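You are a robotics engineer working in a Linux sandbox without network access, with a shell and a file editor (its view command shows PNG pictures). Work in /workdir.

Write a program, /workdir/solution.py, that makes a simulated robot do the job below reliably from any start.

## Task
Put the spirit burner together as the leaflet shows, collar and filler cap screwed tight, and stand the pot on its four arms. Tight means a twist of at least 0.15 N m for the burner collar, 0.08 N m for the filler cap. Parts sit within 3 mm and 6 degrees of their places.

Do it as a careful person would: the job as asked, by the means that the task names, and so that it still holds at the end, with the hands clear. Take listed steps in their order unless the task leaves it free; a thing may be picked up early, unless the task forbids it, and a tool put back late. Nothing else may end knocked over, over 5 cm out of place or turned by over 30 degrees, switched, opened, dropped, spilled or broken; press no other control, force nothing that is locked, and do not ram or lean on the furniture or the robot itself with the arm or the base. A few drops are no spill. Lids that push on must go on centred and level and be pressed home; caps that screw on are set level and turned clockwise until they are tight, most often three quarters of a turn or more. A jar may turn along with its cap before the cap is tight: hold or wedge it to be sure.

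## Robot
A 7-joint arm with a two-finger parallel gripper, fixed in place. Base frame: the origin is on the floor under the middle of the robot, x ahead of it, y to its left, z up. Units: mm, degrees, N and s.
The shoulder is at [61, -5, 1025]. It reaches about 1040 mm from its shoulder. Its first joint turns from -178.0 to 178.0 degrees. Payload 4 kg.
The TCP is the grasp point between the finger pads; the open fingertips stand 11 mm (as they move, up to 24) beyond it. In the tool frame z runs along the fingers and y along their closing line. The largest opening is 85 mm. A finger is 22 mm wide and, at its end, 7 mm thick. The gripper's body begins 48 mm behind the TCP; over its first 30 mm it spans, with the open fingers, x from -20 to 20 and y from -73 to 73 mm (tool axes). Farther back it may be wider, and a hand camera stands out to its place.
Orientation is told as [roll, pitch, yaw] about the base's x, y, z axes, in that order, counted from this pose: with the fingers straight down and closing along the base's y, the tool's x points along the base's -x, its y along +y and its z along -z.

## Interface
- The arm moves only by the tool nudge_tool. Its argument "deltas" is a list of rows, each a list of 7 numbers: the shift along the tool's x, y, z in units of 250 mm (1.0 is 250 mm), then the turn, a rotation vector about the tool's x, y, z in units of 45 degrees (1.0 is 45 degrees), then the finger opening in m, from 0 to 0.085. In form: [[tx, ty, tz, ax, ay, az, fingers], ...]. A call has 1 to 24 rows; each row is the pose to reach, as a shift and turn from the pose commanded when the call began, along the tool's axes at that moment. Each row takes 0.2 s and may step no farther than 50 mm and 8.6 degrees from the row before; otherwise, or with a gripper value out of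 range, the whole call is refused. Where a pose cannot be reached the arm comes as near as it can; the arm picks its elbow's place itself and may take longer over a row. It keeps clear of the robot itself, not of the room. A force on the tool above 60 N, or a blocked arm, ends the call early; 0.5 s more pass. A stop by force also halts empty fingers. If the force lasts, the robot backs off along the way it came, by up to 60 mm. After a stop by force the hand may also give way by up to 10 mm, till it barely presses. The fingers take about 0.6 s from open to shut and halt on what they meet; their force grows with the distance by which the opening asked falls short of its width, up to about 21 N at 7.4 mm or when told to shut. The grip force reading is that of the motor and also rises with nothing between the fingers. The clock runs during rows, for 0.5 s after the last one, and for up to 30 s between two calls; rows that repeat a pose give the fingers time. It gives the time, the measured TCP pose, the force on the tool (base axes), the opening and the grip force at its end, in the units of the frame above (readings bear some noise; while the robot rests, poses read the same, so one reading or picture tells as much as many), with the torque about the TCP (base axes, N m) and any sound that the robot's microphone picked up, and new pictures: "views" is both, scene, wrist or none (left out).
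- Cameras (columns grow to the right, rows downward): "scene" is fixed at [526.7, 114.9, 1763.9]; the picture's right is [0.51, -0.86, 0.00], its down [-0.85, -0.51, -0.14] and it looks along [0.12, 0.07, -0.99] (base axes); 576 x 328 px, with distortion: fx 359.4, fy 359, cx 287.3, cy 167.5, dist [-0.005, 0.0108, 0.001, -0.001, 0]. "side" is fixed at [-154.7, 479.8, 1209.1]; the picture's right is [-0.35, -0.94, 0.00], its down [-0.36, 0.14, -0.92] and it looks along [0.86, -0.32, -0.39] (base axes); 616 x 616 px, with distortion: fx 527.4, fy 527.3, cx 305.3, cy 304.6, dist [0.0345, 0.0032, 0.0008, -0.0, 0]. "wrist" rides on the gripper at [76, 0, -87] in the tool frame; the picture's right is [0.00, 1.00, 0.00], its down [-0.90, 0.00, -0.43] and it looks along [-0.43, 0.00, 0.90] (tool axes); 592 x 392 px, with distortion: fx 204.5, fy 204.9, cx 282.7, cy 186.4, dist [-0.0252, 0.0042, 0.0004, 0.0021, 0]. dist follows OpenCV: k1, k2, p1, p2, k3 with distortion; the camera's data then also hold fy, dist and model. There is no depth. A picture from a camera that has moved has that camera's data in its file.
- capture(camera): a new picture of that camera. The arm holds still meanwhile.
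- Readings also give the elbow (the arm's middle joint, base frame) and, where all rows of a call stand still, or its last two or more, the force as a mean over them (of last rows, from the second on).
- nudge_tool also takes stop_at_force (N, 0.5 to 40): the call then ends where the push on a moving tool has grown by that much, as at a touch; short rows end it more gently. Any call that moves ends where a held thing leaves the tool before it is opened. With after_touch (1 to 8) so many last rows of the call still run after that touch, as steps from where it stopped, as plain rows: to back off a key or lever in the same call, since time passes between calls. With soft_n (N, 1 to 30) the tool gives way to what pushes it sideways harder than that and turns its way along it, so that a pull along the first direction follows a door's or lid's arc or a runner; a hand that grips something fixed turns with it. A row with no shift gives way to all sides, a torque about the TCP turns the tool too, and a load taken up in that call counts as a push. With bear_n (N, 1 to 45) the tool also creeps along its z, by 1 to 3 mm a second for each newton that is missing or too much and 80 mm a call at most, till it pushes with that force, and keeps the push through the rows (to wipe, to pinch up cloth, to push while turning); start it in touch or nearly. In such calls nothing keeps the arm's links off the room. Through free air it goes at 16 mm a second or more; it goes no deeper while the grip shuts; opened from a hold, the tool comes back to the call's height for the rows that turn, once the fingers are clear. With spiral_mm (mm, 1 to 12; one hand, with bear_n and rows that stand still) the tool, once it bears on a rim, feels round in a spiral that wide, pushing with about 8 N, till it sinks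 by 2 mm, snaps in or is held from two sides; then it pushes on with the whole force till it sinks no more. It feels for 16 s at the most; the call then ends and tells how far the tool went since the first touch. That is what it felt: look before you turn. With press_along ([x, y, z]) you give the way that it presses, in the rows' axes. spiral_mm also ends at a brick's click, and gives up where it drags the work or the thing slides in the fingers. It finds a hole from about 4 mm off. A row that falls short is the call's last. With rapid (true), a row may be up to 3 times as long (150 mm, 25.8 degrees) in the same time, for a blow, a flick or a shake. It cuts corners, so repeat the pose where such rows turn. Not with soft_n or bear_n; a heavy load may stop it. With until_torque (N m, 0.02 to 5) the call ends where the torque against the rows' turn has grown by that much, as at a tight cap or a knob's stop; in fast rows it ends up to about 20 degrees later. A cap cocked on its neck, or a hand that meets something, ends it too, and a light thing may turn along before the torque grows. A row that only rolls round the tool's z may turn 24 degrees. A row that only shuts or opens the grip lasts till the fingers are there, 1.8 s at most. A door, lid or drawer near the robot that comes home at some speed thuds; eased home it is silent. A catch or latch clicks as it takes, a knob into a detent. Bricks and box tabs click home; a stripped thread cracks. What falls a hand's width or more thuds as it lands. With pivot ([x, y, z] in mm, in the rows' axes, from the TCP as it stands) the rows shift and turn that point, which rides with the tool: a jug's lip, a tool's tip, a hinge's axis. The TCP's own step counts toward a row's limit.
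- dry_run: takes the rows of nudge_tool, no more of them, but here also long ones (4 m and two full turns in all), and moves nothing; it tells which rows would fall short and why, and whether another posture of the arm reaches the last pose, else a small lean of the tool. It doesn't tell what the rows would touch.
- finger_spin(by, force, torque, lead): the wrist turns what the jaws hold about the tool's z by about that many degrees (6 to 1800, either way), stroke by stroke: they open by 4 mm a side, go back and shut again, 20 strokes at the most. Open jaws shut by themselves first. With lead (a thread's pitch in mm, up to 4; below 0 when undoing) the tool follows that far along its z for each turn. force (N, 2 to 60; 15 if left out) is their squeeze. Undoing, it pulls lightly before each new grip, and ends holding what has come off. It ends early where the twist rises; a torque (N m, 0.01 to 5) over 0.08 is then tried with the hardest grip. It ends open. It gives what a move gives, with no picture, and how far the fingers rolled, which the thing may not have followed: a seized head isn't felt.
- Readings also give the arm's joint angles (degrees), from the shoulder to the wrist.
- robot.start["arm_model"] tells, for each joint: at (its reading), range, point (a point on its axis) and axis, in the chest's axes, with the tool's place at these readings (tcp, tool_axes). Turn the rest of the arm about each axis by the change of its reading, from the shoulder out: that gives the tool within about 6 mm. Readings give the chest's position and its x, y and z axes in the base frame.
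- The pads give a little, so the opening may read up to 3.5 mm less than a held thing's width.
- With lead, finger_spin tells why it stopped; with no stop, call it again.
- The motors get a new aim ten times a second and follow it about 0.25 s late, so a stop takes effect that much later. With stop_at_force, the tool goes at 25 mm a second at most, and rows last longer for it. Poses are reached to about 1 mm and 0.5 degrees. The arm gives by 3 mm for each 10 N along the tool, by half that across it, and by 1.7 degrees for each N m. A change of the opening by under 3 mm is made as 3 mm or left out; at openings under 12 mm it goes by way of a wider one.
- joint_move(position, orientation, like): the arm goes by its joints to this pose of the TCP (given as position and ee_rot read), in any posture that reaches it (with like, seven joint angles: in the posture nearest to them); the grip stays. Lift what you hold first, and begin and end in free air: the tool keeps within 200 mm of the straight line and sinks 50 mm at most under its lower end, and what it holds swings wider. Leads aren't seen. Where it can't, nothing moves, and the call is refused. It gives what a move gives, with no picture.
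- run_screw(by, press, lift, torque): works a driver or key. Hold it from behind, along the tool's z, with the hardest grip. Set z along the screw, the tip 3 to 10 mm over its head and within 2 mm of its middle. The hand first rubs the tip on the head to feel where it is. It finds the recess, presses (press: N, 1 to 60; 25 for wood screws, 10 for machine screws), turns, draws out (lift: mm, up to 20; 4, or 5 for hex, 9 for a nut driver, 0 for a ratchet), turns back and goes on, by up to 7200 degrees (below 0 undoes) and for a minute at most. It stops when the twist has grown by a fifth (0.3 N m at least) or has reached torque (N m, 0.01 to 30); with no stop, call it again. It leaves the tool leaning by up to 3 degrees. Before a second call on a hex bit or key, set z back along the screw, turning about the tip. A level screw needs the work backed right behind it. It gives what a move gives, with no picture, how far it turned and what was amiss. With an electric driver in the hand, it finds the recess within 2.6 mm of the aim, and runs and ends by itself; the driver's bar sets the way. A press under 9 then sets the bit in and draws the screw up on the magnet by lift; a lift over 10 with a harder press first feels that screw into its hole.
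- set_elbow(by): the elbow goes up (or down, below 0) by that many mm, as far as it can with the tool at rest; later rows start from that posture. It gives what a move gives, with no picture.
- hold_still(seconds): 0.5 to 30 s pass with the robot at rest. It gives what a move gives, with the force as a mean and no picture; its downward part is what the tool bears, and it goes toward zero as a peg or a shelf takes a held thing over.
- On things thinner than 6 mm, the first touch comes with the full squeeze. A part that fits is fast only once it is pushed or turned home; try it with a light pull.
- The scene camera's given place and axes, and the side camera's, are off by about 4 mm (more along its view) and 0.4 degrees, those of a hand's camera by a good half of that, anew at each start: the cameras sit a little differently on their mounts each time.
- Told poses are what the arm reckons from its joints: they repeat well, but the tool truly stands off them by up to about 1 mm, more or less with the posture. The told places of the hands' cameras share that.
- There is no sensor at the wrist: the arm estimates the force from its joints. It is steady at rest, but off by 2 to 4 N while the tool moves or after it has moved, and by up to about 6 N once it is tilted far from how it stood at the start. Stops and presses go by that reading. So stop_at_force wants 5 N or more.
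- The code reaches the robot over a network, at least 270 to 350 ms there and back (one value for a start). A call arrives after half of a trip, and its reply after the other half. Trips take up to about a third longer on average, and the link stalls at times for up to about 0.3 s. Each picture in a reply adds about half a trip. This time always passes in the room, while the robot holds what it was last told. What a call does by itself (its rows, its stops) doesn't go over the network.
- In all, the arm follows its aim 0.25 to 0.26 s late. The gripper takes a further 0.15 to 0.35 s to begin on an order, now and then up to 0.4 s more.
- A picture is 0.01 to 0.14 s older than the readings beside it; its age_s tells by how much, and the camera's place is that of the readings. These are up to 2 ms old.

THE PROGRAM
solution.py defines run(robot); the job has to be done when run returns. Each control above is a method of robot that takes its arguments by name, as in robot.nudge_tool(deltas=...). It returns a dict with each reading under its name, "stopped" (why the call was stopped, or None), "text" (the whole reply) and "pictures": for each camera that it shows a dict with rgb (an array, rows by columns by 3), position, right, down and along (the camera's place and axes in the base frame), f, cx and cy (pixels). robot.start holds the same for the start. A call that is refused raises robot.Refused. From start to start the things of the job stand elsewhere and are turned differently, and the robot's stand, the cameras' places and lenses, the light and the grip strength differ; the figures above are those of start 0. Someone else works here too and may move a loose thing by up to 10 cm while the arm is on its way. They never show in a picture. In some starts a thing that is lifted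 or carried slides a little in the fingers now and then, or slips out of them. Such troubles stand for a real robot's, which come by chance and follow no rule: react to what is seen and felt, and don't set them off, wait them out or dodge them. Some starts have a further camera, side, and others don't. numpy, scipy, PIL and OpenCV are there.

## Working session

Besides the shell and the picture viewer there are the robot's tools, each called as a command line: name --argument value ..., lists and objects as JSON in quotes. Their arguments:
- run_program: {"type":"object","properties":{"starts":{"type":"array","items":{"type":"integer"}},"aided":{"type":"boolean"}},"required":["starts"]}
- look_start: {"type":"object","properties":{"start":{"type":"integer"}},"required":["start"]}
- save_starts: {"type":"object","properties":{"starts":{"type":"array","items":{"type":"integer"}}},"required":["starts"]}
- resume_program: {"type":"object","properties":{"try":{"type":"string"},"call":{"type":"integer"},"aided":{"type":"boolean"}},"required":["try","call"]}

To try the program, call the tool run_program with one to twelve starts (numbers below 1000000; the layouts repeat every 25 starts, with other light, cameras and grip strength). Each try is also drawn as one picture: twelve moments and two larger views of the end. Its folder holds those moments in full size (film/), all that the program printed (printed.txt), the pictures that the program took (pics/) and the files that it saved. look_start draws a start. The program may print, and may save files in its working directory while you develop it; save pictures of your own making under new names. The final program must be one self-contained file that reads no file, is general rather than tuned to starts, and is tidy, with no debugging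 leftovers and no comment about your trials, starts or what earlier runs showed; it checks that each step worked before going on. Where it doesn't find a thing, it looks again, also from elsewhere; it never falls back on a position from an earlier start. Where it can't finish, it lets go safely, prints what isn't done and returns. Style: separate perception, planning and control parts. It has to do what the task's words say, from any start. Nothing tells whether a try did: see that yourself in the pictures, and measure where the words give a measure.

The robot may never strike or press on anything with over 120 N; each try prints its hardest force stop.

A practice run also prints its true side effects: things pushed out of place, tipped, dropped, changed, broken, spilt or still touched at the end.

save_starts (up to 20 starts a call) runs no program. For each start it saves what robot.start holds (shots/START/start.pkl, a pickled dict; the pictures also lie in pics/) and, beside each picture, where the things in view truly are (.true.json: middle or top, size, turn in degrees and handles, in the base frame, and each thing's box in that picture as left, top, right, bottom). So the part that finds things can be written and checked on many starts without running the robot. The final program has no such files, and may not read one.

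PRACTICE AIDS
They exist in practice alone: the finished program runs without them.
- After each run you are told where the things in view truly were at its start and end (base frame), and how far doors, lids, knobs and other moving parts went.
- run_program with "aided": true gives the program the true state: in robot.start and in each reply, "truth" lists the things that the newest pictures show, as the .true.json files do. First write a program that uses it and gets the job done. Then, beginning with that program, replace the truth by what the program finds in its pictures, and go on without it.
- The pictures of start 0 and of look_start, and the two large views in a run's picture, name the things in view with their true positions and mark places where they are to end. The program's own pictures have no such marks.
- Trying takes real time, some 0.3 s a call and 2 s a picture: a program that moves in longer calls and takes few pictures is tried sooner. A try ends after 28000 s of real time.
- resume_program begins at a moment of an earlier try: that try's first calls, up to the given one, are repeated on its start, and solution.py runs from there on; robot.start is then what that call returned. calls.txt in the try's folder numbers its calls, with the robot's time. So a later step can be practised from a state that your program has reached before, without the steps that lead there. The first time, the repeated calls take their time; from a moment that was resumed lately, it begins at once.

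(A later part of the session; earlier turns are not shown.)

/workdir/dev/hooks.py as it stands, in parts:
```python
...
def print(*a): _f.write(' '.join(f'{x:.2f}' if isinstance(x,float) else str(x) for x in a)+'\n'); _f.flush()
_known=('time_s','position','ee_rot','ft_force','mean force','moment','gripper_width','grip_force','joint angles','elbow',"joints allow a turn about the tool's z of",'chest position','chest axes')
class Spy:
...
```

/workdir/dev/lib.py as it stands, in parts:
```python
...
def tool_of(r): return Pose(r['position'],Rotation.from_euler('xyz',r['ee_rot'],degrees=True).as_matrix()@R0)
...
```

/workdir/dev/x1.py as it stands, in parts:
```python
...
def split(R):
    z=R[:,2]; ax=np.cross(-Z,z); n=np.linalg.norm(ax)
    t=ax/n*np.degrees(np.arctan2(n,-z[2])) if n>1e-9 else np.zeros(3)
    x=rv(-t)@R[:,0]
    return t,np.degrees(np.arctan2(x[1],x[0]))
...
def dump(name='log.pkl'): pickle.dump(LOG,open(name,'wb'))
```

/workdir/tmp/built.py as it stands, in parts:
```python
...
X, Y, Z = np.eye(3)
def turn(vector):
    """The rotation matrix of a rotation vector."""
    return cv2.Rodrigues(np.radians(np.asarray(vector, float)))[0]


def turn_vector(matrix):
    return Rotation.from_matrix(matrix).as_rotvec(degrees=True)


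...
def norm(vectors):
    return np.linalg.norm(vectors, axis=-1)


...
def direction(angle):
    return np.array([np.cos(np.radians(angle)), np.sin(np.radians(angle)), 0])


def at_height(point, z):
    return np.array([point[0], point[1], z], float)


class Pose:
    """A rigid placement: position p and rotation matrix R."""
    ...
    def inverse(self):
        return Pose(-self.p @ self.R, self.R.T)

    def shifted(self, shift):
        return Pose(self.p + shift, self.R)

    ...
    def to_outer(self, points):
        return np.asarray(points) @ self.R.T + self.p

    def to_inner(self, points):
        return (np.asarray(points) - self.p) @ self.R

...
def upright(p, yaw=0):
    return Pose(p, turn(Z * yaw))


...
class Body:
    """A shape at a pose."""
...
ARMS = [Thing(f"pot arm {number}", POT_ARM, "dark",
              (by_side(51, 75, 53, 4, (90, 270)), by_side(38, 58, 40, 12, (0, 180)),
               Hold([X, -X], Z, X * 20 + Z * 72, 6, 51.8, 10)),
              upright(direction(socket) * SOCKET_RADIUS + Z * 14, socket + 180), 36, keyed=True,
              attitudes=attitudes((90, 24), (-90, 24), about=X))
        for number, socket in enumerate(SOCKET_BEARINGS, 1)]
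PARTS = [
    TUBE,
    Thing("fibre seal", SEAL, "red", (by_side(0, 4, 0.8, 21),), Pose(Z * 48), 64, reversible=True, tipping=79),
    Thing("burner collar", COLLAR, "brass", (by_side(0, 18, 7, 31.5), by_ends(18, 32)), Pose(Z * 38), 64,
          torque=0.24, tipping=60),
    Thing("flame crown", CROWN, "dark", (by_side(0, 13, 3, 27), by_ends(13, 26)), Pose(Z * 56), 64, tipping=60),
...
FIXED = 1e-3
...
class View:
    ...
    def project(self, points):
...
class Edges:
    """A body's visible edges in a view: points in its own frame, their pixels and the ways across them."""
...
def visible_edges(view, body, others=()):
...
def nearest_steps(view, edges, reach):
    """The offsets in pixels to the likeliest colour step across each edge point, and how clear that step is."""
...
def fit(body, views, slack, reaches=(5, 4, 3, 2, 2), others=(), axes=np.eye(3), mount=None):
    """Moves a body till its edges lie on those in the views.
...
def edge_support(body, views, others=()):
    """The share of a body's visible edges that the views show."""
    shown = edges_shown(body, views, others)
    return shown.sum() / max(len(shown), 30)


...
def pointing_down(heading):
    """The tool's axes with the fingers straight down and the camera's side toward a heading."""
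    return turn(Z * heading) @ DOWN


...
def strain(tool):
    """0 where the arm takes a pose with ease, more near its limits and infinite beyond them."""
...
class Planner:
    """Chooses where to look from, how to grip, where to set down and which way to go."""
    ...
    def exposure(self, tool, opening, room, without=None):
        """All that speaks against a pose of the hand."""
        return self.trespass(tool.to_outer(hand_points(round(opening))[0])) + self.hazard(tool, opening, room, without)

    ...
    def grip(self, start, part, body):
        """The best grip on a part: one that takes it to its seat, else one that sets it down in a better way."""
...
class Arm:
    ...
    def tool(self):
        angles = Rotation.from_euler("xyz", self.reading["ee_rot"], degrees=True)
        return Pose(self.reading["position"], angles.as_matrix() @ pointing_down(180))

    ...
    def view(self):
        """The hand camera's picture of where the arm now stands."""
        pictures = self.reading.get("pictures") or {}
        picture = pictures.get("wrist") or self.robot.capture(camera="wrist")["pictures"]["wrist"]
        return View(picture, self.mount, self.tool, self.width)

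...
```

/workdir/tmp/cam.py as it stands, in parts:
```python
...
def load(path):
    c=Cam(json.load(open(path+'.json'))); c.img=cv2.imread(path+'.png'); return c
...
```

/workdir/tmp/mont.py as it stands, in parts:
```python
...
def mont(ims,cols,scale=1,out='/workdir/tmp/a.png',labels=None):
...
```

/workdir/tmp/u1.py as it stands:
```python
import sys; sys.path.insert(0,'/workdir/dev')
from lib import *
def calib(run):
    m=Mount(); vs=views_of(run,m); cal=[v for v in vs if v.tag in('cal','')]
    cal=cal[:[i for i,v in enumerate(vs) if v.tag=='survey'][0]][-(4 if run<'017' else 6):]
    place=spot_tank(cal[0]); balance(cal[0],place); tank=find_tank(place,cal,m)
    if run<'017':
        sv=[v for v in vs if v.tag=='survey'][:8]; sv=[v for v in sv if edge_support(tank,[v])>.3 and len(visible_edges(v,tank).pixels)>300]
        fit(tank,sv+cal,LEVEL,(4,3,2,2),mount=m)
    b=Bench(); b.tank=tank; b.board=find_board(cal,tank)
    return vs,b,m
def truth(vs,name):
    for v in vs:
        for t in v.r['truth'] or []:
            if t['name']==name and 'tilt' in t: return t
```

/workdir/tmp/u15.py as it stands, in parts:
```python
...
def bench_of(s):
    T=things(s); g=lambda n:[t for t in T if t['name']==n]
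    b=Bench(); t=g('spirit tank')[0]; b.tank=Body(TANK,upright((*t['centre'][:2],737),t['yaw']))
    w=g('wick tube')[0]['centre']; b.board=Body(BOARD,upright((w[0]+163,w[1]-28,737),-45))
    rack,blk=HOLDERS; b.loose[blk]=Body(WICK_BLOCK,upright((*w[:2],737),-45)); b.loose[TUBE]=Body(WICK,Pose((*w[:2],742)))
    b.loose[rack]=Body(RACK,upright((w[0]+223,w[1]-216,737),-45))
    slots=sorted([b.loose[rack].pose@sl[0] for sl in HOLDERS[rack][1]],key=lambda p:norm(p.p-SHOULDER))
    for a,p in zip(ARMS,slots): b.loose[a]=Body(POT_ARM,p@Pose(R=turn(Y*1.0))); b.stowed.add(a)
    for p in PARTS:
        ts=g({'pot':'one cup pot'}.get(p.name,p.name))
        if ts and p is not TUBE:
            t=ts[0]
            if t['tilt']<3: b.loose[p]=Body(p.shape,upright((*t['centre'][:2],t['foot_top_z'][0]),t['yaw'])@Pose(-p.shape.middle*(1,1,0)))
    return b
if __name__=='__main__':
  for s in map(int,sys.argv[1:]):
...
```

```bash
cd /workdir && cat > dev/ev.sh <<'EOF'
#!/bin/bash
# events only: mishaps, spirals, slides, non-seat grips
for r in /workdir/runs/$1_start*; do echo -n "${r##*_start}: "; grep -v '^  #' $r/log.txt | awk '/^=====/{p=$0; sub(/===== /,"",p); next} /SPIRAL|SLID|grip (board|slot)|!!!/{print "["p"]" $0; next} /^[a-zA-Z]/&&!/^tank/{print}' | sed 's/  */ /g; s/\[ /[/g; s/ \]/]/g; s/\b0\././g' | cut -c1-${3:-110} | uniq -c | sed 's/^ *1 //; s/^ *//' | tr '\n' ';' | cut -c1-${2:-900}; echo; done
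EOF
chmod +x dev/ev.sh; dev/ev.sh 018 1300
```

```text
102: The burner is together and the pot stands on it.;real 2437;

107: [burner collar] grip board [6.36 . 27.5] 135.00 31.50 45.50;[flame crown] FOUND flame crown err [26.1 -55. .2] tilt 0/0 !!! .52 .51;flame crown: it is no longer there;[filler cap] hand SLID 1.20 [-.21 -.17 -1.2] .62 .79;[filler cap] SPIRAL [-2.1 -1.18 .74];The burner is together and the pot stands on it.;real 2790;

109: [filler cap] grip board [-10.9 . 30.49] 150.00 21 35;[pot arm 3] SPIRAL [2.51 -2.98 3.01];pot arm 3: the arm fell short;[pot arm 4] hand truth err [1.6 2.9 5.7] tilt 2/10 !!!;[pot arm 4] SPIRAL [4.43 -2.39 14.93];[pot arm 4] hand SLID 2.35 [-2.56 -.06 2.88] -3.87 .83;[pot arm 4] SPIRAL [3.54 -2.46 11.12];[pot arm 4] SPIRAL [8.2 -1.9 12.02];pot arm 4: it did not go down into its place;[pot arm 4] hand truth err [3.6 5.5 2.4] tilt 2/13 !!!;[pot arm 4] SPIRAL [1.44 -.32 14.42];[pot arm 4] hand SLID 1.28 [-2.18 -.03 -.56] -3.33 .83;[pot arm 4] hand truth err [7.4 8.6 2.1] tilt 5/24 !!!;[pot arm 4] hand truth err [7.7 8.9 2.6] tilt 2/21 !!!;[pot arm 4] SPIRAL [-3.19 2.45 3.96];[pot arm 4] hand truth err [14.4 16.2 2.9] tilt 2/41 !!!;[pot arm 4] stock: 3 err [17.5 -6.2 -15.1] tilt 89/73 !!! MISSING [];[pot arm 4] hand truth err [-.8 .8 7.5] tilt 0/2 !!!;[pot arm 4] SPIRAL [5.3 -4.94 6.15];[pot arm 4] SPIRAL [2.48 -1.97 5.95];[pot arm 4] SPIRAL [2.14 -2.65 5.57];pot arm 4: it did not go down into its place;[pot arm 3] hand truth err [-2. .4 7.6] tilt 2/1 !!!;[pot arm 3] SPIRAL [.18 3.47 8.02];[pot arm 3] hand truth err [-1.5 .3 7.2] tilt 2/1 !!!;[pot arm 3] SPIRAL [4.08 3.36 7.73];[pot arm 3] hand truth err [-1. -.1 6.7] tilt 2/2 !!!;[pot arm 3] SPIRAL [5.73 .6 24.51];[pot arm 3] hand S

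111: [burner collar] grip board [6.36 . 27.5] 135.00 31.50 45.50;The burner is together and the pot stands on it.;real 2557;

113: fibre seal: the fingers did not close on it;[burner collar] grip board [8.31 . 17.69] 67.50 31.50 45.50;[burner collar] grip board [9. . 21.13] 90.00 31.50 45.50;[burner collar] grip board [-8.92 . 19.96] 82.50 31.50 45.50;[burner collar] grip board [9. . 21.13] 90.00 31.50 45.50;[burner collar] grip board [-8.92 . 19.96] 82.50 31.50 45.50;[burner collar] grip board [9. . 21.13] 90.00 31.50 45.50;[burner collar] grip board [-8.92 . 19.96] 82.50 31.50 45.50;[burner collar] grip board [9. . 21.13] 90.00 31.50 45.50;[burner collar] grip board [-8.92 . 19.96] 82.50 31.50 45.50;[burner collar] grip board [9. . 21.13] 90.00 31.50 45.50;Stopped: the burner collar could not be put in its place. Not done: burner collar, flame crown, filler cap, wi;real 1204;

114: [flame crown] grip board [-8.63 . 23.17] 120.00 27 41;[pot arm 3] SPIRAL [-1.63 -1.68 2.69];[pot arm 3] SPIRAL [-1.94 -2.56 2.02];The burner is together and the pot stands on it.;real 2821;

115: The burner is together and the pot stands on it.;real 2520;

116: The burner is together and the pot stands on it.;real 2498;

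118: 3 fibre seal: the fingers did not close on it;[burner collar] grip board [9.36 . 27.5] 135.00 31.50 45.50;[copper snuffer] grip board [-3.44 . 31.11] 157.50 21 35;The burner is together and the pot stands on it.;real 3085;

120: [filler cap] grip board [3.93 . 13.57] 45.00 21 35;9 [filler cap] grip board [9.8 . 20.5] 90.00 21 35;Stopped: the filler cap could not be put in its place. Not done: filler cap, wind guard, copper snuffer, pot a;real 1789;

121: The burner is together and the pot stands on it.;real 2678;

122: [burner collar] grip board [-7.14 . 15.65] 52.50 31.50 45.50;[burner collar] grip board [-8.92 . 19.96] 82.50 31.50 45.50;[burner collar] grip board [8.31 . 24.58] 112.50 31.50 45.50;[filler cap] FOUND filler cap err [16.3 -38.4 13.7] tilt 92/0 !!! .05 .03;[copper snuffer] grip board [-5.48 . 15.66] 37.50 21 35;2 [copper snuffer] grip board [-8.69 . 18.97] 75.00 21 35;2 [copper snuffer] grip board [-8.92 . 20.13] 82.50 21 35;[copper snuffer] grip board [-9. . 21.3] 90.00 21 35;2 [copper snuffer] grip board [-8.92 . 20.13] 82.50 21 35;[copper snuffer] grip board [-9. . 21.3] 90.00 21 35;[copper snuffer] grip board [-8.92 . 20.13] 82.50 21 35;Stopped: the copper snuffer could not be put in its place. Not done: copper snuffer, pot arm 1, pot arm 2, pot;real 2945;
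```

```bash
cd /workdir && cat > dev/l.sh <<'EOF'
#!/bin/bash
# usage: l.sh RUN 'from-pattern' nlines : calls, shortened
sed -n "/$2/,\$p" /workdir/runs/$1/log.txt | tail -n +${4:-1} | head -${3:-30} | sed -E "s/\[(-?[0-9]+, ){6}-?[0-9]+\]//; s/\{'stop_at_force': ([0-9]+)\}/f\1/; s/\{'bear_n[^}]*\}/spiral/; s/\{'by[^}]*\}//; s/; the commanded pose is now the measured one//; s/: the force on the tool changed by as much as was asked/ force/; s/nudge //; s/, / /g; s/  */ /g; s/\b0\././g" | cut -c1-${5:-190}
EOF
chmod +x dev/l.sh; dev/l.sh 018_start109 '== pot arm 3' 48 1 260;  grep -h '   down' runs/018_start*/log.txt | wc -l; for r in runs/018_start*; do grep -v '^  #' $r/log.txt | awk '/^=====/{p=$0} /   down/&&p~/arm/{gsub(/[\[\]]/," "); printf "%s ",$4}'; echo -n '| '; done
```

```text
===== pot arm 3
 #198 689s 8 [647.8 236.5 853.3] [.0 .1 149.9] F [-.2 .9 1.0] [-.31 -.04 .25] w 85.20 .00 pic93
 #199 691s 5 [543.4 154.4 853.5] [.0 .1 120.1] F [.9 .0 1.2] [.01 .22 .19] w 85.20 .20 pic94
 #200 694s 13 [545.4 160.9 853.4] [.3 -.1 -150.2] F [-.9 .4 1.4] [-.22 -.2 .04] w 85.20 .10 pic95
 FOUND pot arm 3 err [-.6 .7 -.9] tilt 4/3 1.00 .79
 grip seat [ . . 77.] 180.00 4 18
 #201 697s 5 [599.6 128.8 851.0] [.0 -3.8 -135.3] F [.6 .3 1.6] [-.15 .1 .15] w 17.60 .00 pic96
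 still [ .34 .38 -. ] .90
 #202 700s 8 f8 [598.3 127.2 818.3] [.0 -3.8 -134.8] F [-.1 -1.0 1.6] [.05 -.11 .31] w 17.60 .10 
 #203 702s 3 [598.3 127.4 818.5] [-.1 -3.8 -134.8] F [-.3 -.87 1.65] [.08 -.13 .3] w 4.00 26.30 pic97
 #204 704s 5 [598.1 127.3 848.9] [.0 -3.8 -134.8] F [-1.4 -1.1 .3] [.07 -.09 .01] w 4.00 25.70 
 #205 707s 12 [473.3 346.3 859.1] [.1 .0 177.3] F [-.3 .5 .3] [-.22 .0 .09] w 4.00 25.90 pic98
 hand 1.14 [-.59 -. 1.11] -1.48 .82
 hand truth err [-.6 .3 4.2] tilt 0/1
 tank moved [-.31 -.04 . ] .01 .82
 #206 708s 2 [473.7 346.6 852.9] [.1 .0 177.3] F [-.6 .0 .4] [-.12 -.05 .2] w 4.00 26.00 
 #207 713s 20 f7 [474.4 346.4 831.0] [.1 .0 177.3] F [-.9 .0 .8] [-.14 -.03 .18] w 4.00 26.10 STOP stopped in row 19 force; the commanded pose now lies on the row's line as far along as the tool got 
 down [.31 .37 3.98]
 #208 730s 3 spiral [472.0 340.7 830.0] [-1.3 1.0 177.9] F [-.8 -.37 8.39] [.03 -.17 .12] w 4.00 26.20 the tool went since the first touch: [-2.5 -6.0 -.6]
 SPIRAL [ 2.51 -2.98 3.01]
 #209 733s 7 [470.8 334.8 858.6] [-.3 .3 177.5] F [-.2 -.5 .6] [-.12 .01 .06] w 4.00 26.20 
 #210 734s 2 [472.6 345.1 853.1] [.4 -.1 177.4] F [-.1 -.8 .8] [.0 -.02 .16] w 4.00 26.40 pic99
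pot arm 3: the arm fell short
===== pot arm 4
 #211 736s 3 [472.9 345.3 867.1] [.4 -.1 177.4] F [.1 -.4 -.2] [.05 .06 .03] w 4.00 26.50 
 #212 738s 9 [543.4 179.8 847.3] [.0 -2.2 -135.3] F [-.2 -.3 1.2] [.04 -.02 .18] w 4.00 26.20 pic100
 hand .25 [.14 .02 1.5 ] .43 .78
 hand truth err [1.6 2.9 5.7] tilt 2/10 !!!
 #213 740s 2 [544.7 181.5 842.1] [-.2 -1.7 -134.8] F [.0 -.2 .9] [-.06 -.04 .11] w 4.00 26.10 
 #214 742s 19 f7 [545.6 181.6 840.5] [-.2 -1.7 -134.8] F [.0 -.8 1.5] [-.03 .04 .14] w 4.00 26.60 STOP stopped in row 6 force; the commanded pose now lies on the row's line as far along as the tool got 
 down [ .21 -1.79 22.51]
 #215 747s 3 spiral [543.5 185.3 832.9] [-.3 -2.1 -134.5] F [.04 -.16 8.01] [.08 -.06 .17] w 4.00 26.30 STOP stopped in row 3: it sank and bears again or is held from two sides the tool went since the first touch: [-2.4 3.3 -7.3]
 SPIRAL [ 4.43 -2.39 14.93]
 #216 749s 5 [544.0 185.5 848.1] [-.3 -2.1 -134.5] F [.1 -.4 -.6] [.04 .02 .0] w 4.00 26.70 
 #217 750s 2 [544.5 180.7 848.0] [.2 -2.0 -135.0] F [.5 .6 -.4] [-.28 .14 -.01] w 4.00 26.30 pic101
 hand SLID 2.35 [-2.56 -.06 2.88] -3.87 .83
 hand truth err [1.7 2.8 1.2] tilt 6/11
 #218 752s 2 [542.8 179.0 851.3] [.0 2.0 -134.9] F [1.5 .5 .0] [-.27 .31 .16] w 4.00 26.30 pic102
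 hand .10 [-.4 -.03 -.45] -.39 .82
 hand truth err [1.9 3.3 1.9] tilt 2/7
 #219 753s 2 [543.0 178.8 844.6] [-.1 1.9 -135.0] F [.9 .5 .3] [-.19 .13 .18] w 4.00 26.00 
 #220 755s 19 f7 [542.8 178.7 841.6] [-.1 1.9 -135.0] F [.4 .4 1.5] [-.09 .21 .21] w 4.00 26.60 STOP stopped in row 6 force; the commanded pose now lies on the row's line as far along as the tool got 
 down [ .08 -.11 20.72]
 #221 764s 3 spiral [542.4 183.0 832.0] [-.2 1.6 -134.9] F [-.53 -.6 7.73] [-.09 .08 .19] w 4.00 26.60 STOP stopped in row 3: it sank and bears again or is held from two sides the tool went since the first touch: [-.5 4.2 -9.4]
 SPIRAL [ 3.54 -2.46 11.12]
 #222 766s 5 [542.4 183.1 850.4] [-.2 1.6 -134.9] F [-1.2 .0 -.4] [-.18 -.2 -.01] w 4.00 25.90 
 #223 767s 2 [543.2 178.6 851.4] [-.2 1.6 -134.9] F [-.4 .8 .7] [-.14 -.01 .12] w 4.00 26.10 pic103
 hand .20 [-.79 -.02 -.67] -.94 .84
133
1.2 0.82 0.01 0.43 | 1.3 0.69 0.67 0.64 | 0.71 0.28 3.98 22.51 20.72 20.22 18.72 16.27 -2.73 6.75 27.84 27.35 28. 27.8 27.59 20.84 16.74 | -0.09 -0.03 0.27 -0.07 | | 0.68 0.03 3.29 2.88 0.42 | 0.86 0.12 0.31 0.74 | 0.14 0.49 0.7 -0.04 | -0.22 -1. 0.45 0.38 | | 0.66 0.77 0.8 0.28 | | 
```

```bash
cd /workdir && cat > tmp/hs.py <<'EOF'
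import glob,re,sys,numpy as np
nums=lambda s:[float(x) for x in re.findall(r'-?\d+\.?\d*',s)]
px={}
for r in sorted(glob.glob(f'/workdir/runs/{sys.argv[1]}_start*')):
    p=None; first=False
    for l in open(r+'/log.txt'):
        if l.startswith('====='): p=l[6:].strip()
        if l.startswith('   grip'): first=True; g=l.split()[1]
        if l.startswith('   hand truth'):
            e=nums(l)
            if first:
                if np.linalg.norm(e[:3])>1.9 or h[0]>.9: print(r[-3:],p,g,'fit',h,'truth',e)
                else: px.setdefault(p.rstrip(' 1234'),[]).append(h[0])
            first=False
        elif l.startswith('   hand'): h=nums(l)
for k,v in px.items(): print(k,len(v),np.round(np.percentile(v,[50,90,100]),2))
EOF
python3 tmp/hs.py 018
```

```text
107 filler cap seat fit [1.2, -0.21, -0.17, -1.2, 0.62, 0.79] truth [0.4, -0.9, 0.9, 1.0, 0.0]
109 pot arm 3 seat fit [1.14, -0.59, -0.0, 1.11, -1.48, 0.82] truth [-0.6, 0.3, 4.2, 0.0, 1.0]
109 pot arm 4 seat fit [0.67, -1.16, 0.07, 0.26, -1.5, 0.7] truth [-0.8, 0.8, 7.5, 0.0, 2.0]
111 wick tube seat fit [0.91, 2.99, -0.36, 1.4, 5.46, 0.65] truth [0.3, 0.3, -0.0, 0.0, 1.0]
111 filler cap seat fit [1.06, -0.14, 0.11, -1.39, -0.03, 0.73] truth [-0.0, -0.1, 0.6, 0.0, 1.0]
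114 wick tube seat fit [1.12, 3.25, -0.4, 2.32, 7.05, 0.65] truth [-0.4, 0.6, 0.1, 0.0, 0.0]
114 pot arm 3 seat fit [0.42, -1.93, 0.1, -1.66, -2.43, 0.55] truth [0.9, -0.6, 3.3, 0.0, 1.0]
116 pot seat fit [0.25, -0.03, 0.19, -0.12, -0.16, 0.75] truth [0.7, 1.1, 1.6, 0.0, 0.0]
118 fibre seal seat fit [0.23, -0.94, -0.06, 1.26, 0.07, 0.76] truth [-0.1, -1.2, 1.6, 0.0, 2.0]
118 copper snuffer board fit [0.55, 0.64, -0.12, -1.1, 0.06, 0.75] truth [0.6, 1.2, 1.5, 0.0, 0.0]
118 pot seat fit [0.14, 0.22, 0.04, 0.1, 0.21, 0.81] truth [1.6, 0.3, 2.3, 0.0, 0.0]
121 pot arm 1 seat fit [1.19, 2.2, -0.01, -1.63, 4.04, 0.69] truth [0.5, -0.3, 0.7, 0.0, 0.0]
122 wick tube seat fit [0.97, 2.6, 0.21, 2.3, 5.17, 0.64] truth [-0.3, 0.2, -1.1, 0.0, 0.0]
122 copper snuffer board fit [0.06, -0.13, 0.03, 0.03, -0.37, 0.78] truth [-1.1, -1.0, -1.7, 93.0, 99.0]
wick tube 9 [0.54 0.69 0.77]
fibre seal 11 [0.12 0.18 0.18]
burner collar 27 [0.17 0.3  0.36]
flame crown 12 [0.17 0.38 0.79]
filler cap 19 [0.16 0.47 0.73]
wind guard 10 [0.11 0.18 0.24]
copper snuffer 18 [0.18 0.42 0.79]
pot arm 32 [0.16 0.53 0.69]
pot 6 [0.21 0.48 0.56]
```

```bash
cd /workdir && grep -n 'err \[-0.8  0.8  7.5' -B9 runs/018_start109/log.txt | grep -oE 'pic[0-9]+|grip.*' | tr '\n' ' '; grep -n 'err \[ 0.9 -0.6  3.3' -B9 runs/018_start114/log.txt | grep -oE 'pic[0-9]+|grip.*'| tr '\n' ' '; cat tmp/mont.py | head -20
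```

```text
grip seat [ 0.  0. 77.] 180.00 4 18 pic121 pic122 pic123 grip seat [ 0.  0. 77.] 180.00 4 18 pic96 pic97 pic98 import cv2,sys,glob,numpy as np
def mont(ims,cols,scale=1,out='/workdir/tmp/a.png',labels=None):
    ims=[cv2.resize(i,None,fx=scale,fy=scale,interpolation=cv2.INTER_CUBIC if scale>=1 else cv2.INTER_AREA) for i in ims]
    h=max(i.shape[0] for i in ims); w=max(i.shape[1] for i in ims)
    rows=(len(ims)+cols-1)//cols
    o=np.zeros((rows*h,cols*w,3),np.uint8)
    for k,i in enumerate(ims):
        y,x=k//cols*h,k%cols*w
        o[y:y+i.shape[0],x:x+i.shape[1]]=i
        if labels: cv2.putText(o,str(labels[k]),(x+3,y+14),0,0.45,(0,255,255),1)
    cv2.imwrite(out,o)
def gam(i,g=0.7): return (255*(i/255.)**g).astype(np.uint8)
```

```bash
cd /workdir/tmp && cat > u19.py <<'EOF'
from u1 import *
L=pickle.load(open('/workdir/runs/018_start109/log.pkl','rb')); M=pickle.load(open('/workdir/runs/018_start114/log.pkl','rb'))
ims=[]
for log,idx in((L,(97,98,122,123)),(M,(97,98))):
    for i in idx:
        r=log[i][1]; im=np.asarray(r['pictures']['wrist']['rgb'])[110:330,223:343,::-1]; ims.append(gam(np.ascontiguousarray(im),0.6))
        t=tool_of(r); a=min([x for x in r['truth'] if x['name']=='pot arm'],key=lambda x:norm(np.array(x['centre'])-t.p-t.axis*40)); print(i,t.to_inner(a['centre']),a.get('tilt'))
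mont(ims,6,2.2)
EOF
python3 u19.py
```

```text
97 [19.76  0.9  38.27] 3
98 [20.74  0.25 43.1 ] 1
122 [19.94  1.22 38.99] 3
123 [18.96  0.82 47.1 ] 2
97 [20.37 -0.25 38.89] 3
98 [19.35 -0.57 42.27] 1
```

View /workdir/tmp/a.png

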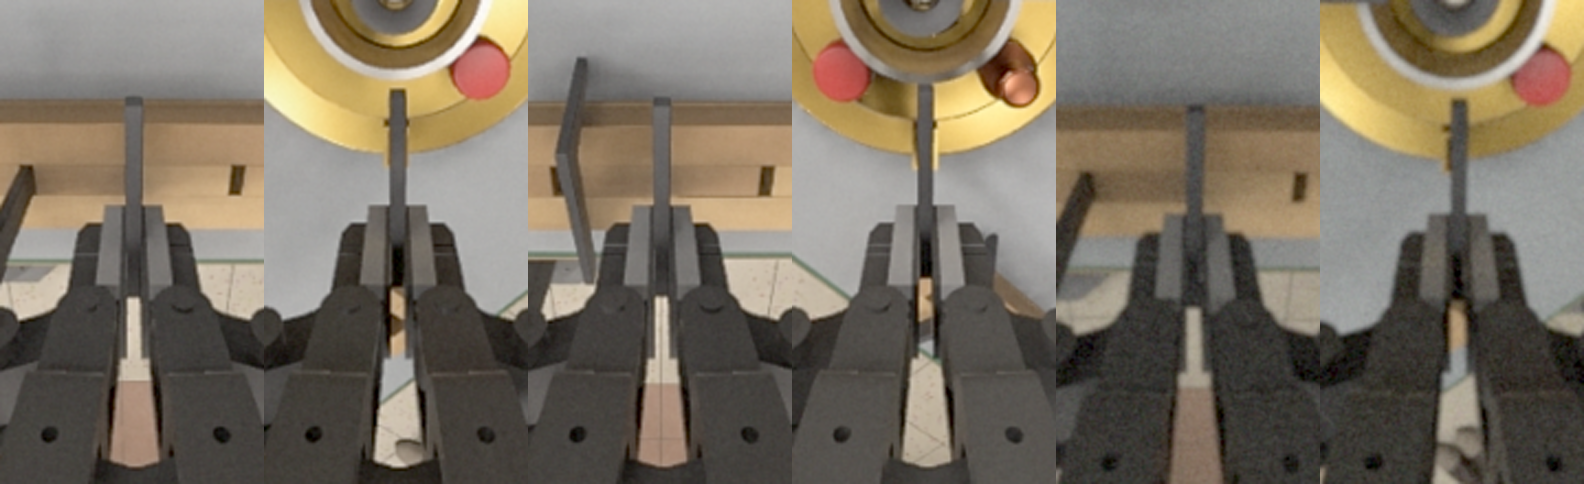

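```bash
cd /workdir/tmp && cat > u20.py <<'EOF'
from u1 import *
import built
NAME={'pot':'one cup pot'}
def cases(run):
    vs,b,m=calib(run); out=[]
    for i,v in enumerate(vs[:-1]):
        if v.tag.startswith('pick') and v.r['grip_force']>10 and vs[i+1].tag.startswith('dock') and vs[i+1].r['grip_force']>10:
            part=[p for p in PARTS if p.name==v.tag[5:]][0]; nm='pot arm' if part in ARMS else NAME.get(part.name,part.name)
            def tr(v):
                c=[x for x in v.r['truth'] if x['name']==nm]
                return min(c,key=lambda x:norm(np.array(x['centre'])-v.tool.p-v.tool.axis*30)) if c else None
            t,t2=tr(v),tr(vs[i+1])
            if t is None or t2 is None or 'tilt' not in t or 'tilt' not in t2 or t['tilt']>5: continue
            R=turn(Z*t['yaw'])@turn(Y*(3 if part in ARMS else 0))
            held=v.tool.inverse()@Pose(np.array(t['centre'])-R@part.shape.middle+np.random.RandomState(i).randn(3)*.5,R)
            out.append((part,held,v,vs[i+1],vs[i+1].tool.to_inner(t2['centre'])-v.tool.to_inner(t['centre'])))
    return out
if __name__=='__main__':
    import glob
    C=[(r[-3:],*c) for r in sorted(glob.glob('/workdir/runs/018_*')) for c in cases(r.split('/')[-1])]
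    for c in C:
        for v in c[3:5]: v.__dict__.pop('raw',None); v.r={'n':v.r['n']}
    pickle.dump([(s,PARTS.index(p),*r) for s,p,*r in C],open('hand.pkl','wb')); print(len(C))
EOF
time python3 u20.py
cat > u21.py <<'EOF'
from u1 import *
def in_hand(shape, held, view, drops, slack):
    bodies=[Body(shape,(view.tool@held).shifted(-Z*drop)) for drop in drops]
    edges=visible_edges(view,Body(shape,view.tool@held))
    def score(body,drop):
        e=Edges(edges.points,view.project(body.pose.to_outer(edges.points)),edges.normals)
        o,w=nearest_steps(view,e,2)
        return (w*np.exp(-(o/1.2)**2)).sum()-abs(drop)*0.05
    body=max(zip(bodies,drops),key=lambda e:score(*e))[0]
    return view.tool.inverse()@fit(body,[view],slack,(2,2),axes=view.tool.R).pose
C=pickle.load(open('hand.pkl','rb'))
for slack in ((.3,.3,2,.3,.7,FIXED),(FIXED,FIXED,2,FIXED,FIXED,FIXED)):
  E={}
  for s,pi,held,v0,v1,true in C:
    p=PARTS[pi]
    a=in_hand(p.shape,held,v0,np.arange(-2,2.1,1),slack); b=in_hand(p.shape,a,v1,np.arange(-1,14,1),slack)
    d=b.to_outer(p.shape.middle)-a.to_outer(p.shape.middle); ang=turn_vector(b.R@a.R.T)[1]
    E.setdefault(p.name.rstrip(' 1234'),[]).append(np.abs(np.r_[d-true,ang]))
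    if norm(true)>1.8 or norm(d-true)>1.8: print(s,p.name,'true',true,'est',d,round(ang,1))
  for k,e in E.items(): print('  ',k,len(e),np.max(e,0))
EOF
python3 u21.py
```

```text
119
102 pot arm 2 true [ 0.65 -0.03  0.78] est [-0.01 -0.2   4.27] 0.0
102 pot arm 3 true [0.77 0.88 0.24] est [ 0.   -0.13 -1.14] -0.0
107 filler cap true [ 0.3  -1.2   0.13] est [-2.55 -0.26  4.34] 0.0
109 wick tube true [0.22 0.63 0.4 ] est [ 0.01 -0.06 12.64] 0.3
109 copper snuffer true [ 0.45  0.44 -1.69] est [ 0.2  -0.3  -1.61] 0.1
109 pot arm 2 true [ 0.8  -2.15 -0.27] est [ 0.07  0.02 -0.67] 0.0
109 pot arm 3 true [ 0.98 -0.66  4.83] est [-0.02 -0.03 -1.03] -0.2
109 pot arm 4 true [-0.99 -0.4   8.11] est [-0.03 -0.5   8.24] 0.1
111 pot arm 4 true [ 0.57 -0.03  0.45] est [-0.02 -0.09  7.66] 0.0
114 wick tube true [-1.25 -0.    0.5 ] est [-0.05  0.14 10.11] 0.3
114 pot arm 3 true [-1.02 -0.32  3.37] est [-0.04  0.33 -0.88] -0.2
114 pot arm 4 true [ 0.44 -0.    0.7 ] est [-0.05 -0.66  7.  ] 0.0
115 pot arm 4 true [ 0.42 -0.05  0.01] est [0.05 0.08 7.81] -0.2
116 pot arm 2 true [ 0.25 -0.15 -0.13] est [ 0.09 -0.07  5.33] 0.1
118 filler cap true [-0.42 -1.64 -0.6 ] est [-0.07 -0.34  0.63] -0.2
118 pot arm 1 true [-1.13 -1.11 -0.13] est [-0.32  0.14  0.95] 0.1
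118 pot arm 2 true [-1.19  1.22  0.02] est [ 0.11  0.08 -1.34] -0.3
121 copper snuffer true [0.76 0.05 0.09] est [-0.98 -0.14  1.93] -0.1
   wick tube 12 [ 1.19  0.9  12.23  0.47]
   fibre seal 12 [0.71 0.54 0.57 0.23]
   burner collar 11 [0.94 0.66 1.11 0.33]
   flame crown 11 [1.03 0.66 1.01 0.36]
   filler cap 10 [2.85 1.29 4.21 0.31]
   wind guard 10 [1.02 1.03 0.74 0.38]
   copper snuffer 9 [1.74 0.81 1.84 0.3 ]
   pot arm 36 [1.31 2.17 7.8  0.3 ]
   pot 8 [1.11 0.55 0.51 0.5 ]
102 pot arm 2 true [ 0.65 -0.03  0.78] est [ 0.   -0.   -1.55] 0.0
102 pot arm 3 true [0.77 0.88 0.24] est [-0.01 -0.   -1.7 ] -0.0
102 pot arm 4 true [-0.03  0.43  0.19] est [-0.02  0.01  7.46] 0.0
107 filler cap true [ 0.3  -1.2   0.13] est [-2.5  -0.    4.02] 0.0
107 pot arm 1 true [1.35 0.17 0.72] est [-0.01  0.    5.68] -0.0
109 copper snuffer true [ 0.45  0.44 -1.69] est [-0.01  0.   -1.15] -0.0
109 pot arm 2 true [ 0.8  -2.15 -0.27] est [ 0.   -0.   -0.88] 0.0
109 pot arm 3 true [ 0.98 -0.66  4.83] est [-0.   0.  -1.1] -0.0
109 pot arm 4 true [-0.99 -0.4   8.11] est [ 0.01 -0.   -0.67] 0.0
111 filler cap true [ 0.2  -0.12  0.48] est [-3.5  -0.03  6.77] 0.0
111 pot arm 4 true [ 0.57 -0.03  0.45] est [ 0.01 -0.02  7.35] -0.0
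114 wick tube true [-1.25 -0.    0.5 ] est [-0.02  0.    9.82] 0.0
114 pot arm 2 true [ 0.26 -0.48  0.2 ] est [ 0.01  0.   -2.24] 0.0
114 pot arm 3 true [-1.02 -0.32  3.37] est [ 0.    0.   -1.32] -0.0
114 pot arm 4 true [ 0.44 -0.    0.7 ] est [-0.   -0.02  6.74] 0.0
116 pot arm 1 true [ 0.24 -0.2   0.66] est [ 0.   -0.   -1.17] -0.0
116 pot arm 2 true [ 0.25 -0.15 -0.13] est [ 0.02 -0.01  5.4 ] 0.0
118 filler cap true [-0.42 -1.64 -0.6 ] est [-0.   -0.    0.54] -0.0
118 pot arm 2 true [-1.19  1.22  0.02] est [ 0.14  0.   -1.16] -0.0
121 copper snuffer true [0.76 0.05 0.09] est [-1.5  -0.    2.96] 0.0
121 pot arm 1 true [-1.01 -0.75  0.53] est [ 0.38 -0.02 12.28] 0.0
121 pot arm 2 true [-0.18  0.01  1.03] est [ 0.   0.  -1.4] 0.0
   wick tube 12 [1.23 0.76 9.32 0.  ]
   fibre seal 12 [0.81 0.55 0.61 0.  ]
   burner collar 11 [1.09 0.66 0.94 0.  ]
   flame crown 11 [0.82 0.88 0.64 0.  ]
   filler cap 10 [3.7  1.64 6.28 0.  ]
   wind guard 10 [0.98 1.08 0.67 0.  ]
   copper snuffer 9 [2.26 0.74 2.86 0.  ]
   pot arm 36 [ 1.39  2.15 11.75  0.  ]
   pot 8 [0.75 0.67 1.38 0.  ]
real	0m37.857s
user	0m37.218s
sys	0m0.726s
```

```bash
cd /workdir/tmp && cat > u21.py <<'EOF'
from u1 import *
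def slide(shape, held, view):
    def shown(drop): return edge_support(Body(shape,(view.tool@held).shifted(-Z*drop)),[view])+0.15*(drop==0)
    return max([0,*range(2,13)],key=shown)
C=pickle.load(open('hand.pkl','rb'))
E={}
for s,pi,held,v0,v1,true in C:
    p=PARTS[pi]; up=Z@v1.tool.R
    E.setdefault(p.name.rstrip(' 1234'),[]).append([slide(p.shape,held.shifted(up*k),v1) for k in(0,4,8)])
for k,e in E.items(): print(k,*[''.join('%x'%x for x in row) for row in np.transpose(e)])
EOF
python3 u21.py
```

```text
wick tube 000000000000 446330430430 08a770870877
fibre seal 000000002000 342454442445 786898886889
burner collar 00002000000 44445425522 88889869966
flame crown 00020002000 04065345434 580a9789878
filler cap 3000020020 7030565453 b6789a9897
wind guard 0000020000 5504554004 9968998708
copper snuffer 020000000 360040500 7a0000908
pot arm 000000000000000000000000000000000000 000000040000000000000040000000000000 700000087000000000000000000000000000
pot 00000200 25443600 69887a46
```

```bash
cd /workdir && dev/l.sh 018_start113 '== burner collar' 400 1 100 | grep -E 'FOUND|grip|f7|f8' | head -18; dev/l.sh 018_start120 '== filler cap' 400 1 100 | grep -E 'FOUND|grip|f7|f8' | head -12
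```

```text
 FOUND burner collar err [ .1 .3 -.3] tilt 87/90 .91 .67
 grip board [ 8.31 . 17.69] 67.50 31.50 45.50
 #67 224s 10 f8 [308.9 370.6 758.5] [-.1 -25.0 140.3] F [-.2 -.5 -.1] [.11 .13 -.12] w 46.00 .00 
 #71 233s 5 f8 [369.0 339.1 778.4] [.0 -19.9 150.0] F [1.1 .3 -.1] [-.13 .17 .15] w 31.90 35.30 
 #72 235s 7 f7 [369.8 339.3 771.9] [-.1 -19.9 150.0] F [1.5 .4 .9] [-.17 .32 .04] w 31.90 36.20 
 FOUND burner collar err [-.3 .1 . ] tilt 90/90 .81 .78
 grip board [ 9. . 21.13] 90.00 31.50 45.50
 #79 258s 10 f8 [364.5 341.6 772.5] [.1 -.3 150.0] F [.9 -.9 .2] [.21 .27 -.12] w 45.10 .00 
 #83 266s 5 f8 [363.0 342.7 779.5] [.0 2.5 149.9] F [.1 .6 -1.1] [-.21 .24 .21] w 31.90 36.80 
 #84 268s 7 f7 [362.9 343.1 773.8] [.0 2.5 149.9] F [-.4 -.5 .6] [-.01 .11 .14] w 31.90 35.70 
 FOUND burner collar err [-.1 -.5 .3] tilt 90/90 .81 .81
 grip board [-8.92 . 19.96] 82.50 31.50 45.50
 #91 288s 10 f8 [365.9 341.1 773.2] [.2 7.3 -29.9] F [1.2 -.6 .1] [.12 .42 .03] w 46.00 .10 
 #95 297s 5 f8 [364.9 340.3 779.2] [-.1 7.3 -59.9] F [.0 -.6 .0] [.09 .32 .06] w 31.90 35.40 
 #96 300s 7 f7 [365.2 339.9 773.0] [-.1 7.3 -59.9] F [.7 -.5 .9] [-.07 .49 .11] w 31.90 36.00 
 FOUND burner collar err [ . -.4 .1] tilt 90/90 .85 .79
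 grip board [ 9. . 21.13] 90.00 31.50 45.50
 #104 321s 10 f8 [364.5 341.7 773.1] [.3 .3 120.0] F [.5 .5 .3] [.05 .3 .02] w 45.10 .00 
 FOUND filler cap err [-.1 .4 -.7] tilt 180/180 .84 .79
 grip board [ 3.93 . 13.57] 45.00 21 35
 #100 361s 9 f8 [707.9 475.2 750.7] [.1 45.1 -144.7] F [.7 2.9 2.6] [-.64 .33 -.29] w 35.60 .10 
 #104 373s 5 f8 [447.3 477.0 769.3] [-.2 -37.4 150.2] F [-.5 .7 1.0] [.13 -.01 .0] w 20.80 22.50 
 #105 375s 7 f7 [447.2 476.9 762.5] [-.2 -37.4 150.2] F [.0 2.0 2.2] [-.25 .05 .08] w 20.80 22.80 
 FOUND filler cap err [-.1 .5 -.1] tilt 88/88 .87 .79
 grip board [ 9.8 . 20.5] 90.00 21 35
 #112 396s 9 f8 [436.5 482.1 767.0] [.1 -2.0 147.4] F [-.3 1.1 2.0] [-.04 .04 -.12] w 35.20 .10 
 #116 404s 5 f8 [433.5 484.3 773.2] [.0 2.7 150.1] F [-.5 .5 1.3] [-.1 .03 -.16] w 20.80 22.80 
 #117 406s 7 f7 [434.0 484.6 767.2] [.0 2.7 150.1] F [.2 .2 1.3] [-.05 .18 -.26] w 20.80 22.60 
 FOUND filler cap err [-.3 -.3 .1] tilt 88/88 .88 .80
 grip board [ 9.8 . 20.5] 90.00 21 35
```

```bash
cd /workdir/tmp && cat > u22.py <<'EOF'
from u17 import *
b=bench_of(20); pl=Planner(b); p=PARTS[4]
for q in PARTS[:4]: b.loose.pop(q,None); b.seated[q]=q.seat
for side in range(-180,180,30):
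    body=Body(p.shape,Pose((434,484,737+10.5),turn(Z*side)@turn(Y*90))); b.loose[p]=body
    place=at_height(body.middle,737)
    ng = upright(place + Z * 20 + direction(side) * 20, side) @ Pose(R=turn(Y * 47) @ pointing_down(180))
    g=pl.grip(Pose((434,484,850),pointing_down(0)),p,body); t=body.pose@g.held.inverse()
    print(side,'next',ng.axis,round(strain(ng),1),round(pl.exposure(ng,35,10,p),1),'| grip',g.goal,round(g.held.tilt),t.axis,t.R[:,0],round(strain(t),1))
EOF
python3 u22.py
```

```text
-180 next [ 0.73  0.   -0.68] 2.2 inf | grip board 90 [-0.  0. -1.] [1. 0. 0.] 0.0
-150 next [ 0.63  0.37 -0.68] 0.0 inf | grip board 113 [ 0.33  0.19 -0.92] [0.8  0.46 0.38] 0.0
-120 next [ 0.37  0.63 -0.68] 0.0 inf | grip board 128 [ 0.3   0.53 -0.79] [0.4  0.69 0.61] 0.0
-90 next [-0.    0.73 -0.68] 1.0 inf | grip board 135 [-0.    0.71 -0.71] [0.   0.71 0.71] 1.1
-60 next [-0.37  0.63 -0.68] 1.3 inf | grip board 135 [-0.35  0.61 -0.71] [ 0.35 -0.61 -0.71] 0.7
-30 next [-0.63  0.37 -0.68] 0.7 inf | grip board 135 [-0.61  0.35 -0.71] [ 0.61 -0.35 -0.71] 0.0
0 next [-0.73  0.   -0.68] inf inf | grip board 113 [-0.38 -0.   -0.92] [ 0.92 -0.   -0.38] 0.0
30 next [-0.63 -0.37 -0.68] inf inf | grip board 90 [ 0. -0. -1.] [0.87 0.5  0.  ] 0.0
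60 next [-0.37 -0.63 -0.68] inf inf | grip board 90 [ 0. -0. -1.] [0.5  0.87 0.  ] 0.0
90 next [-0.   -0.73 -0.68] inf inf | grip board 90 [ 0.  0. -1.] [ 1. -0.  0.] 0.0
120 next [ 0.37 -0.63 -0.68] inf inf | grip board 90 [-0.  0. -1.] [0.87 0.5  0.  ] 0.0
150 next [ 0.63 -0.37 -0.68] 0.8 inf | grip board 90 [ 0.  0. -1.] [ 0.87 -0.5   0.  ] 0.0
```

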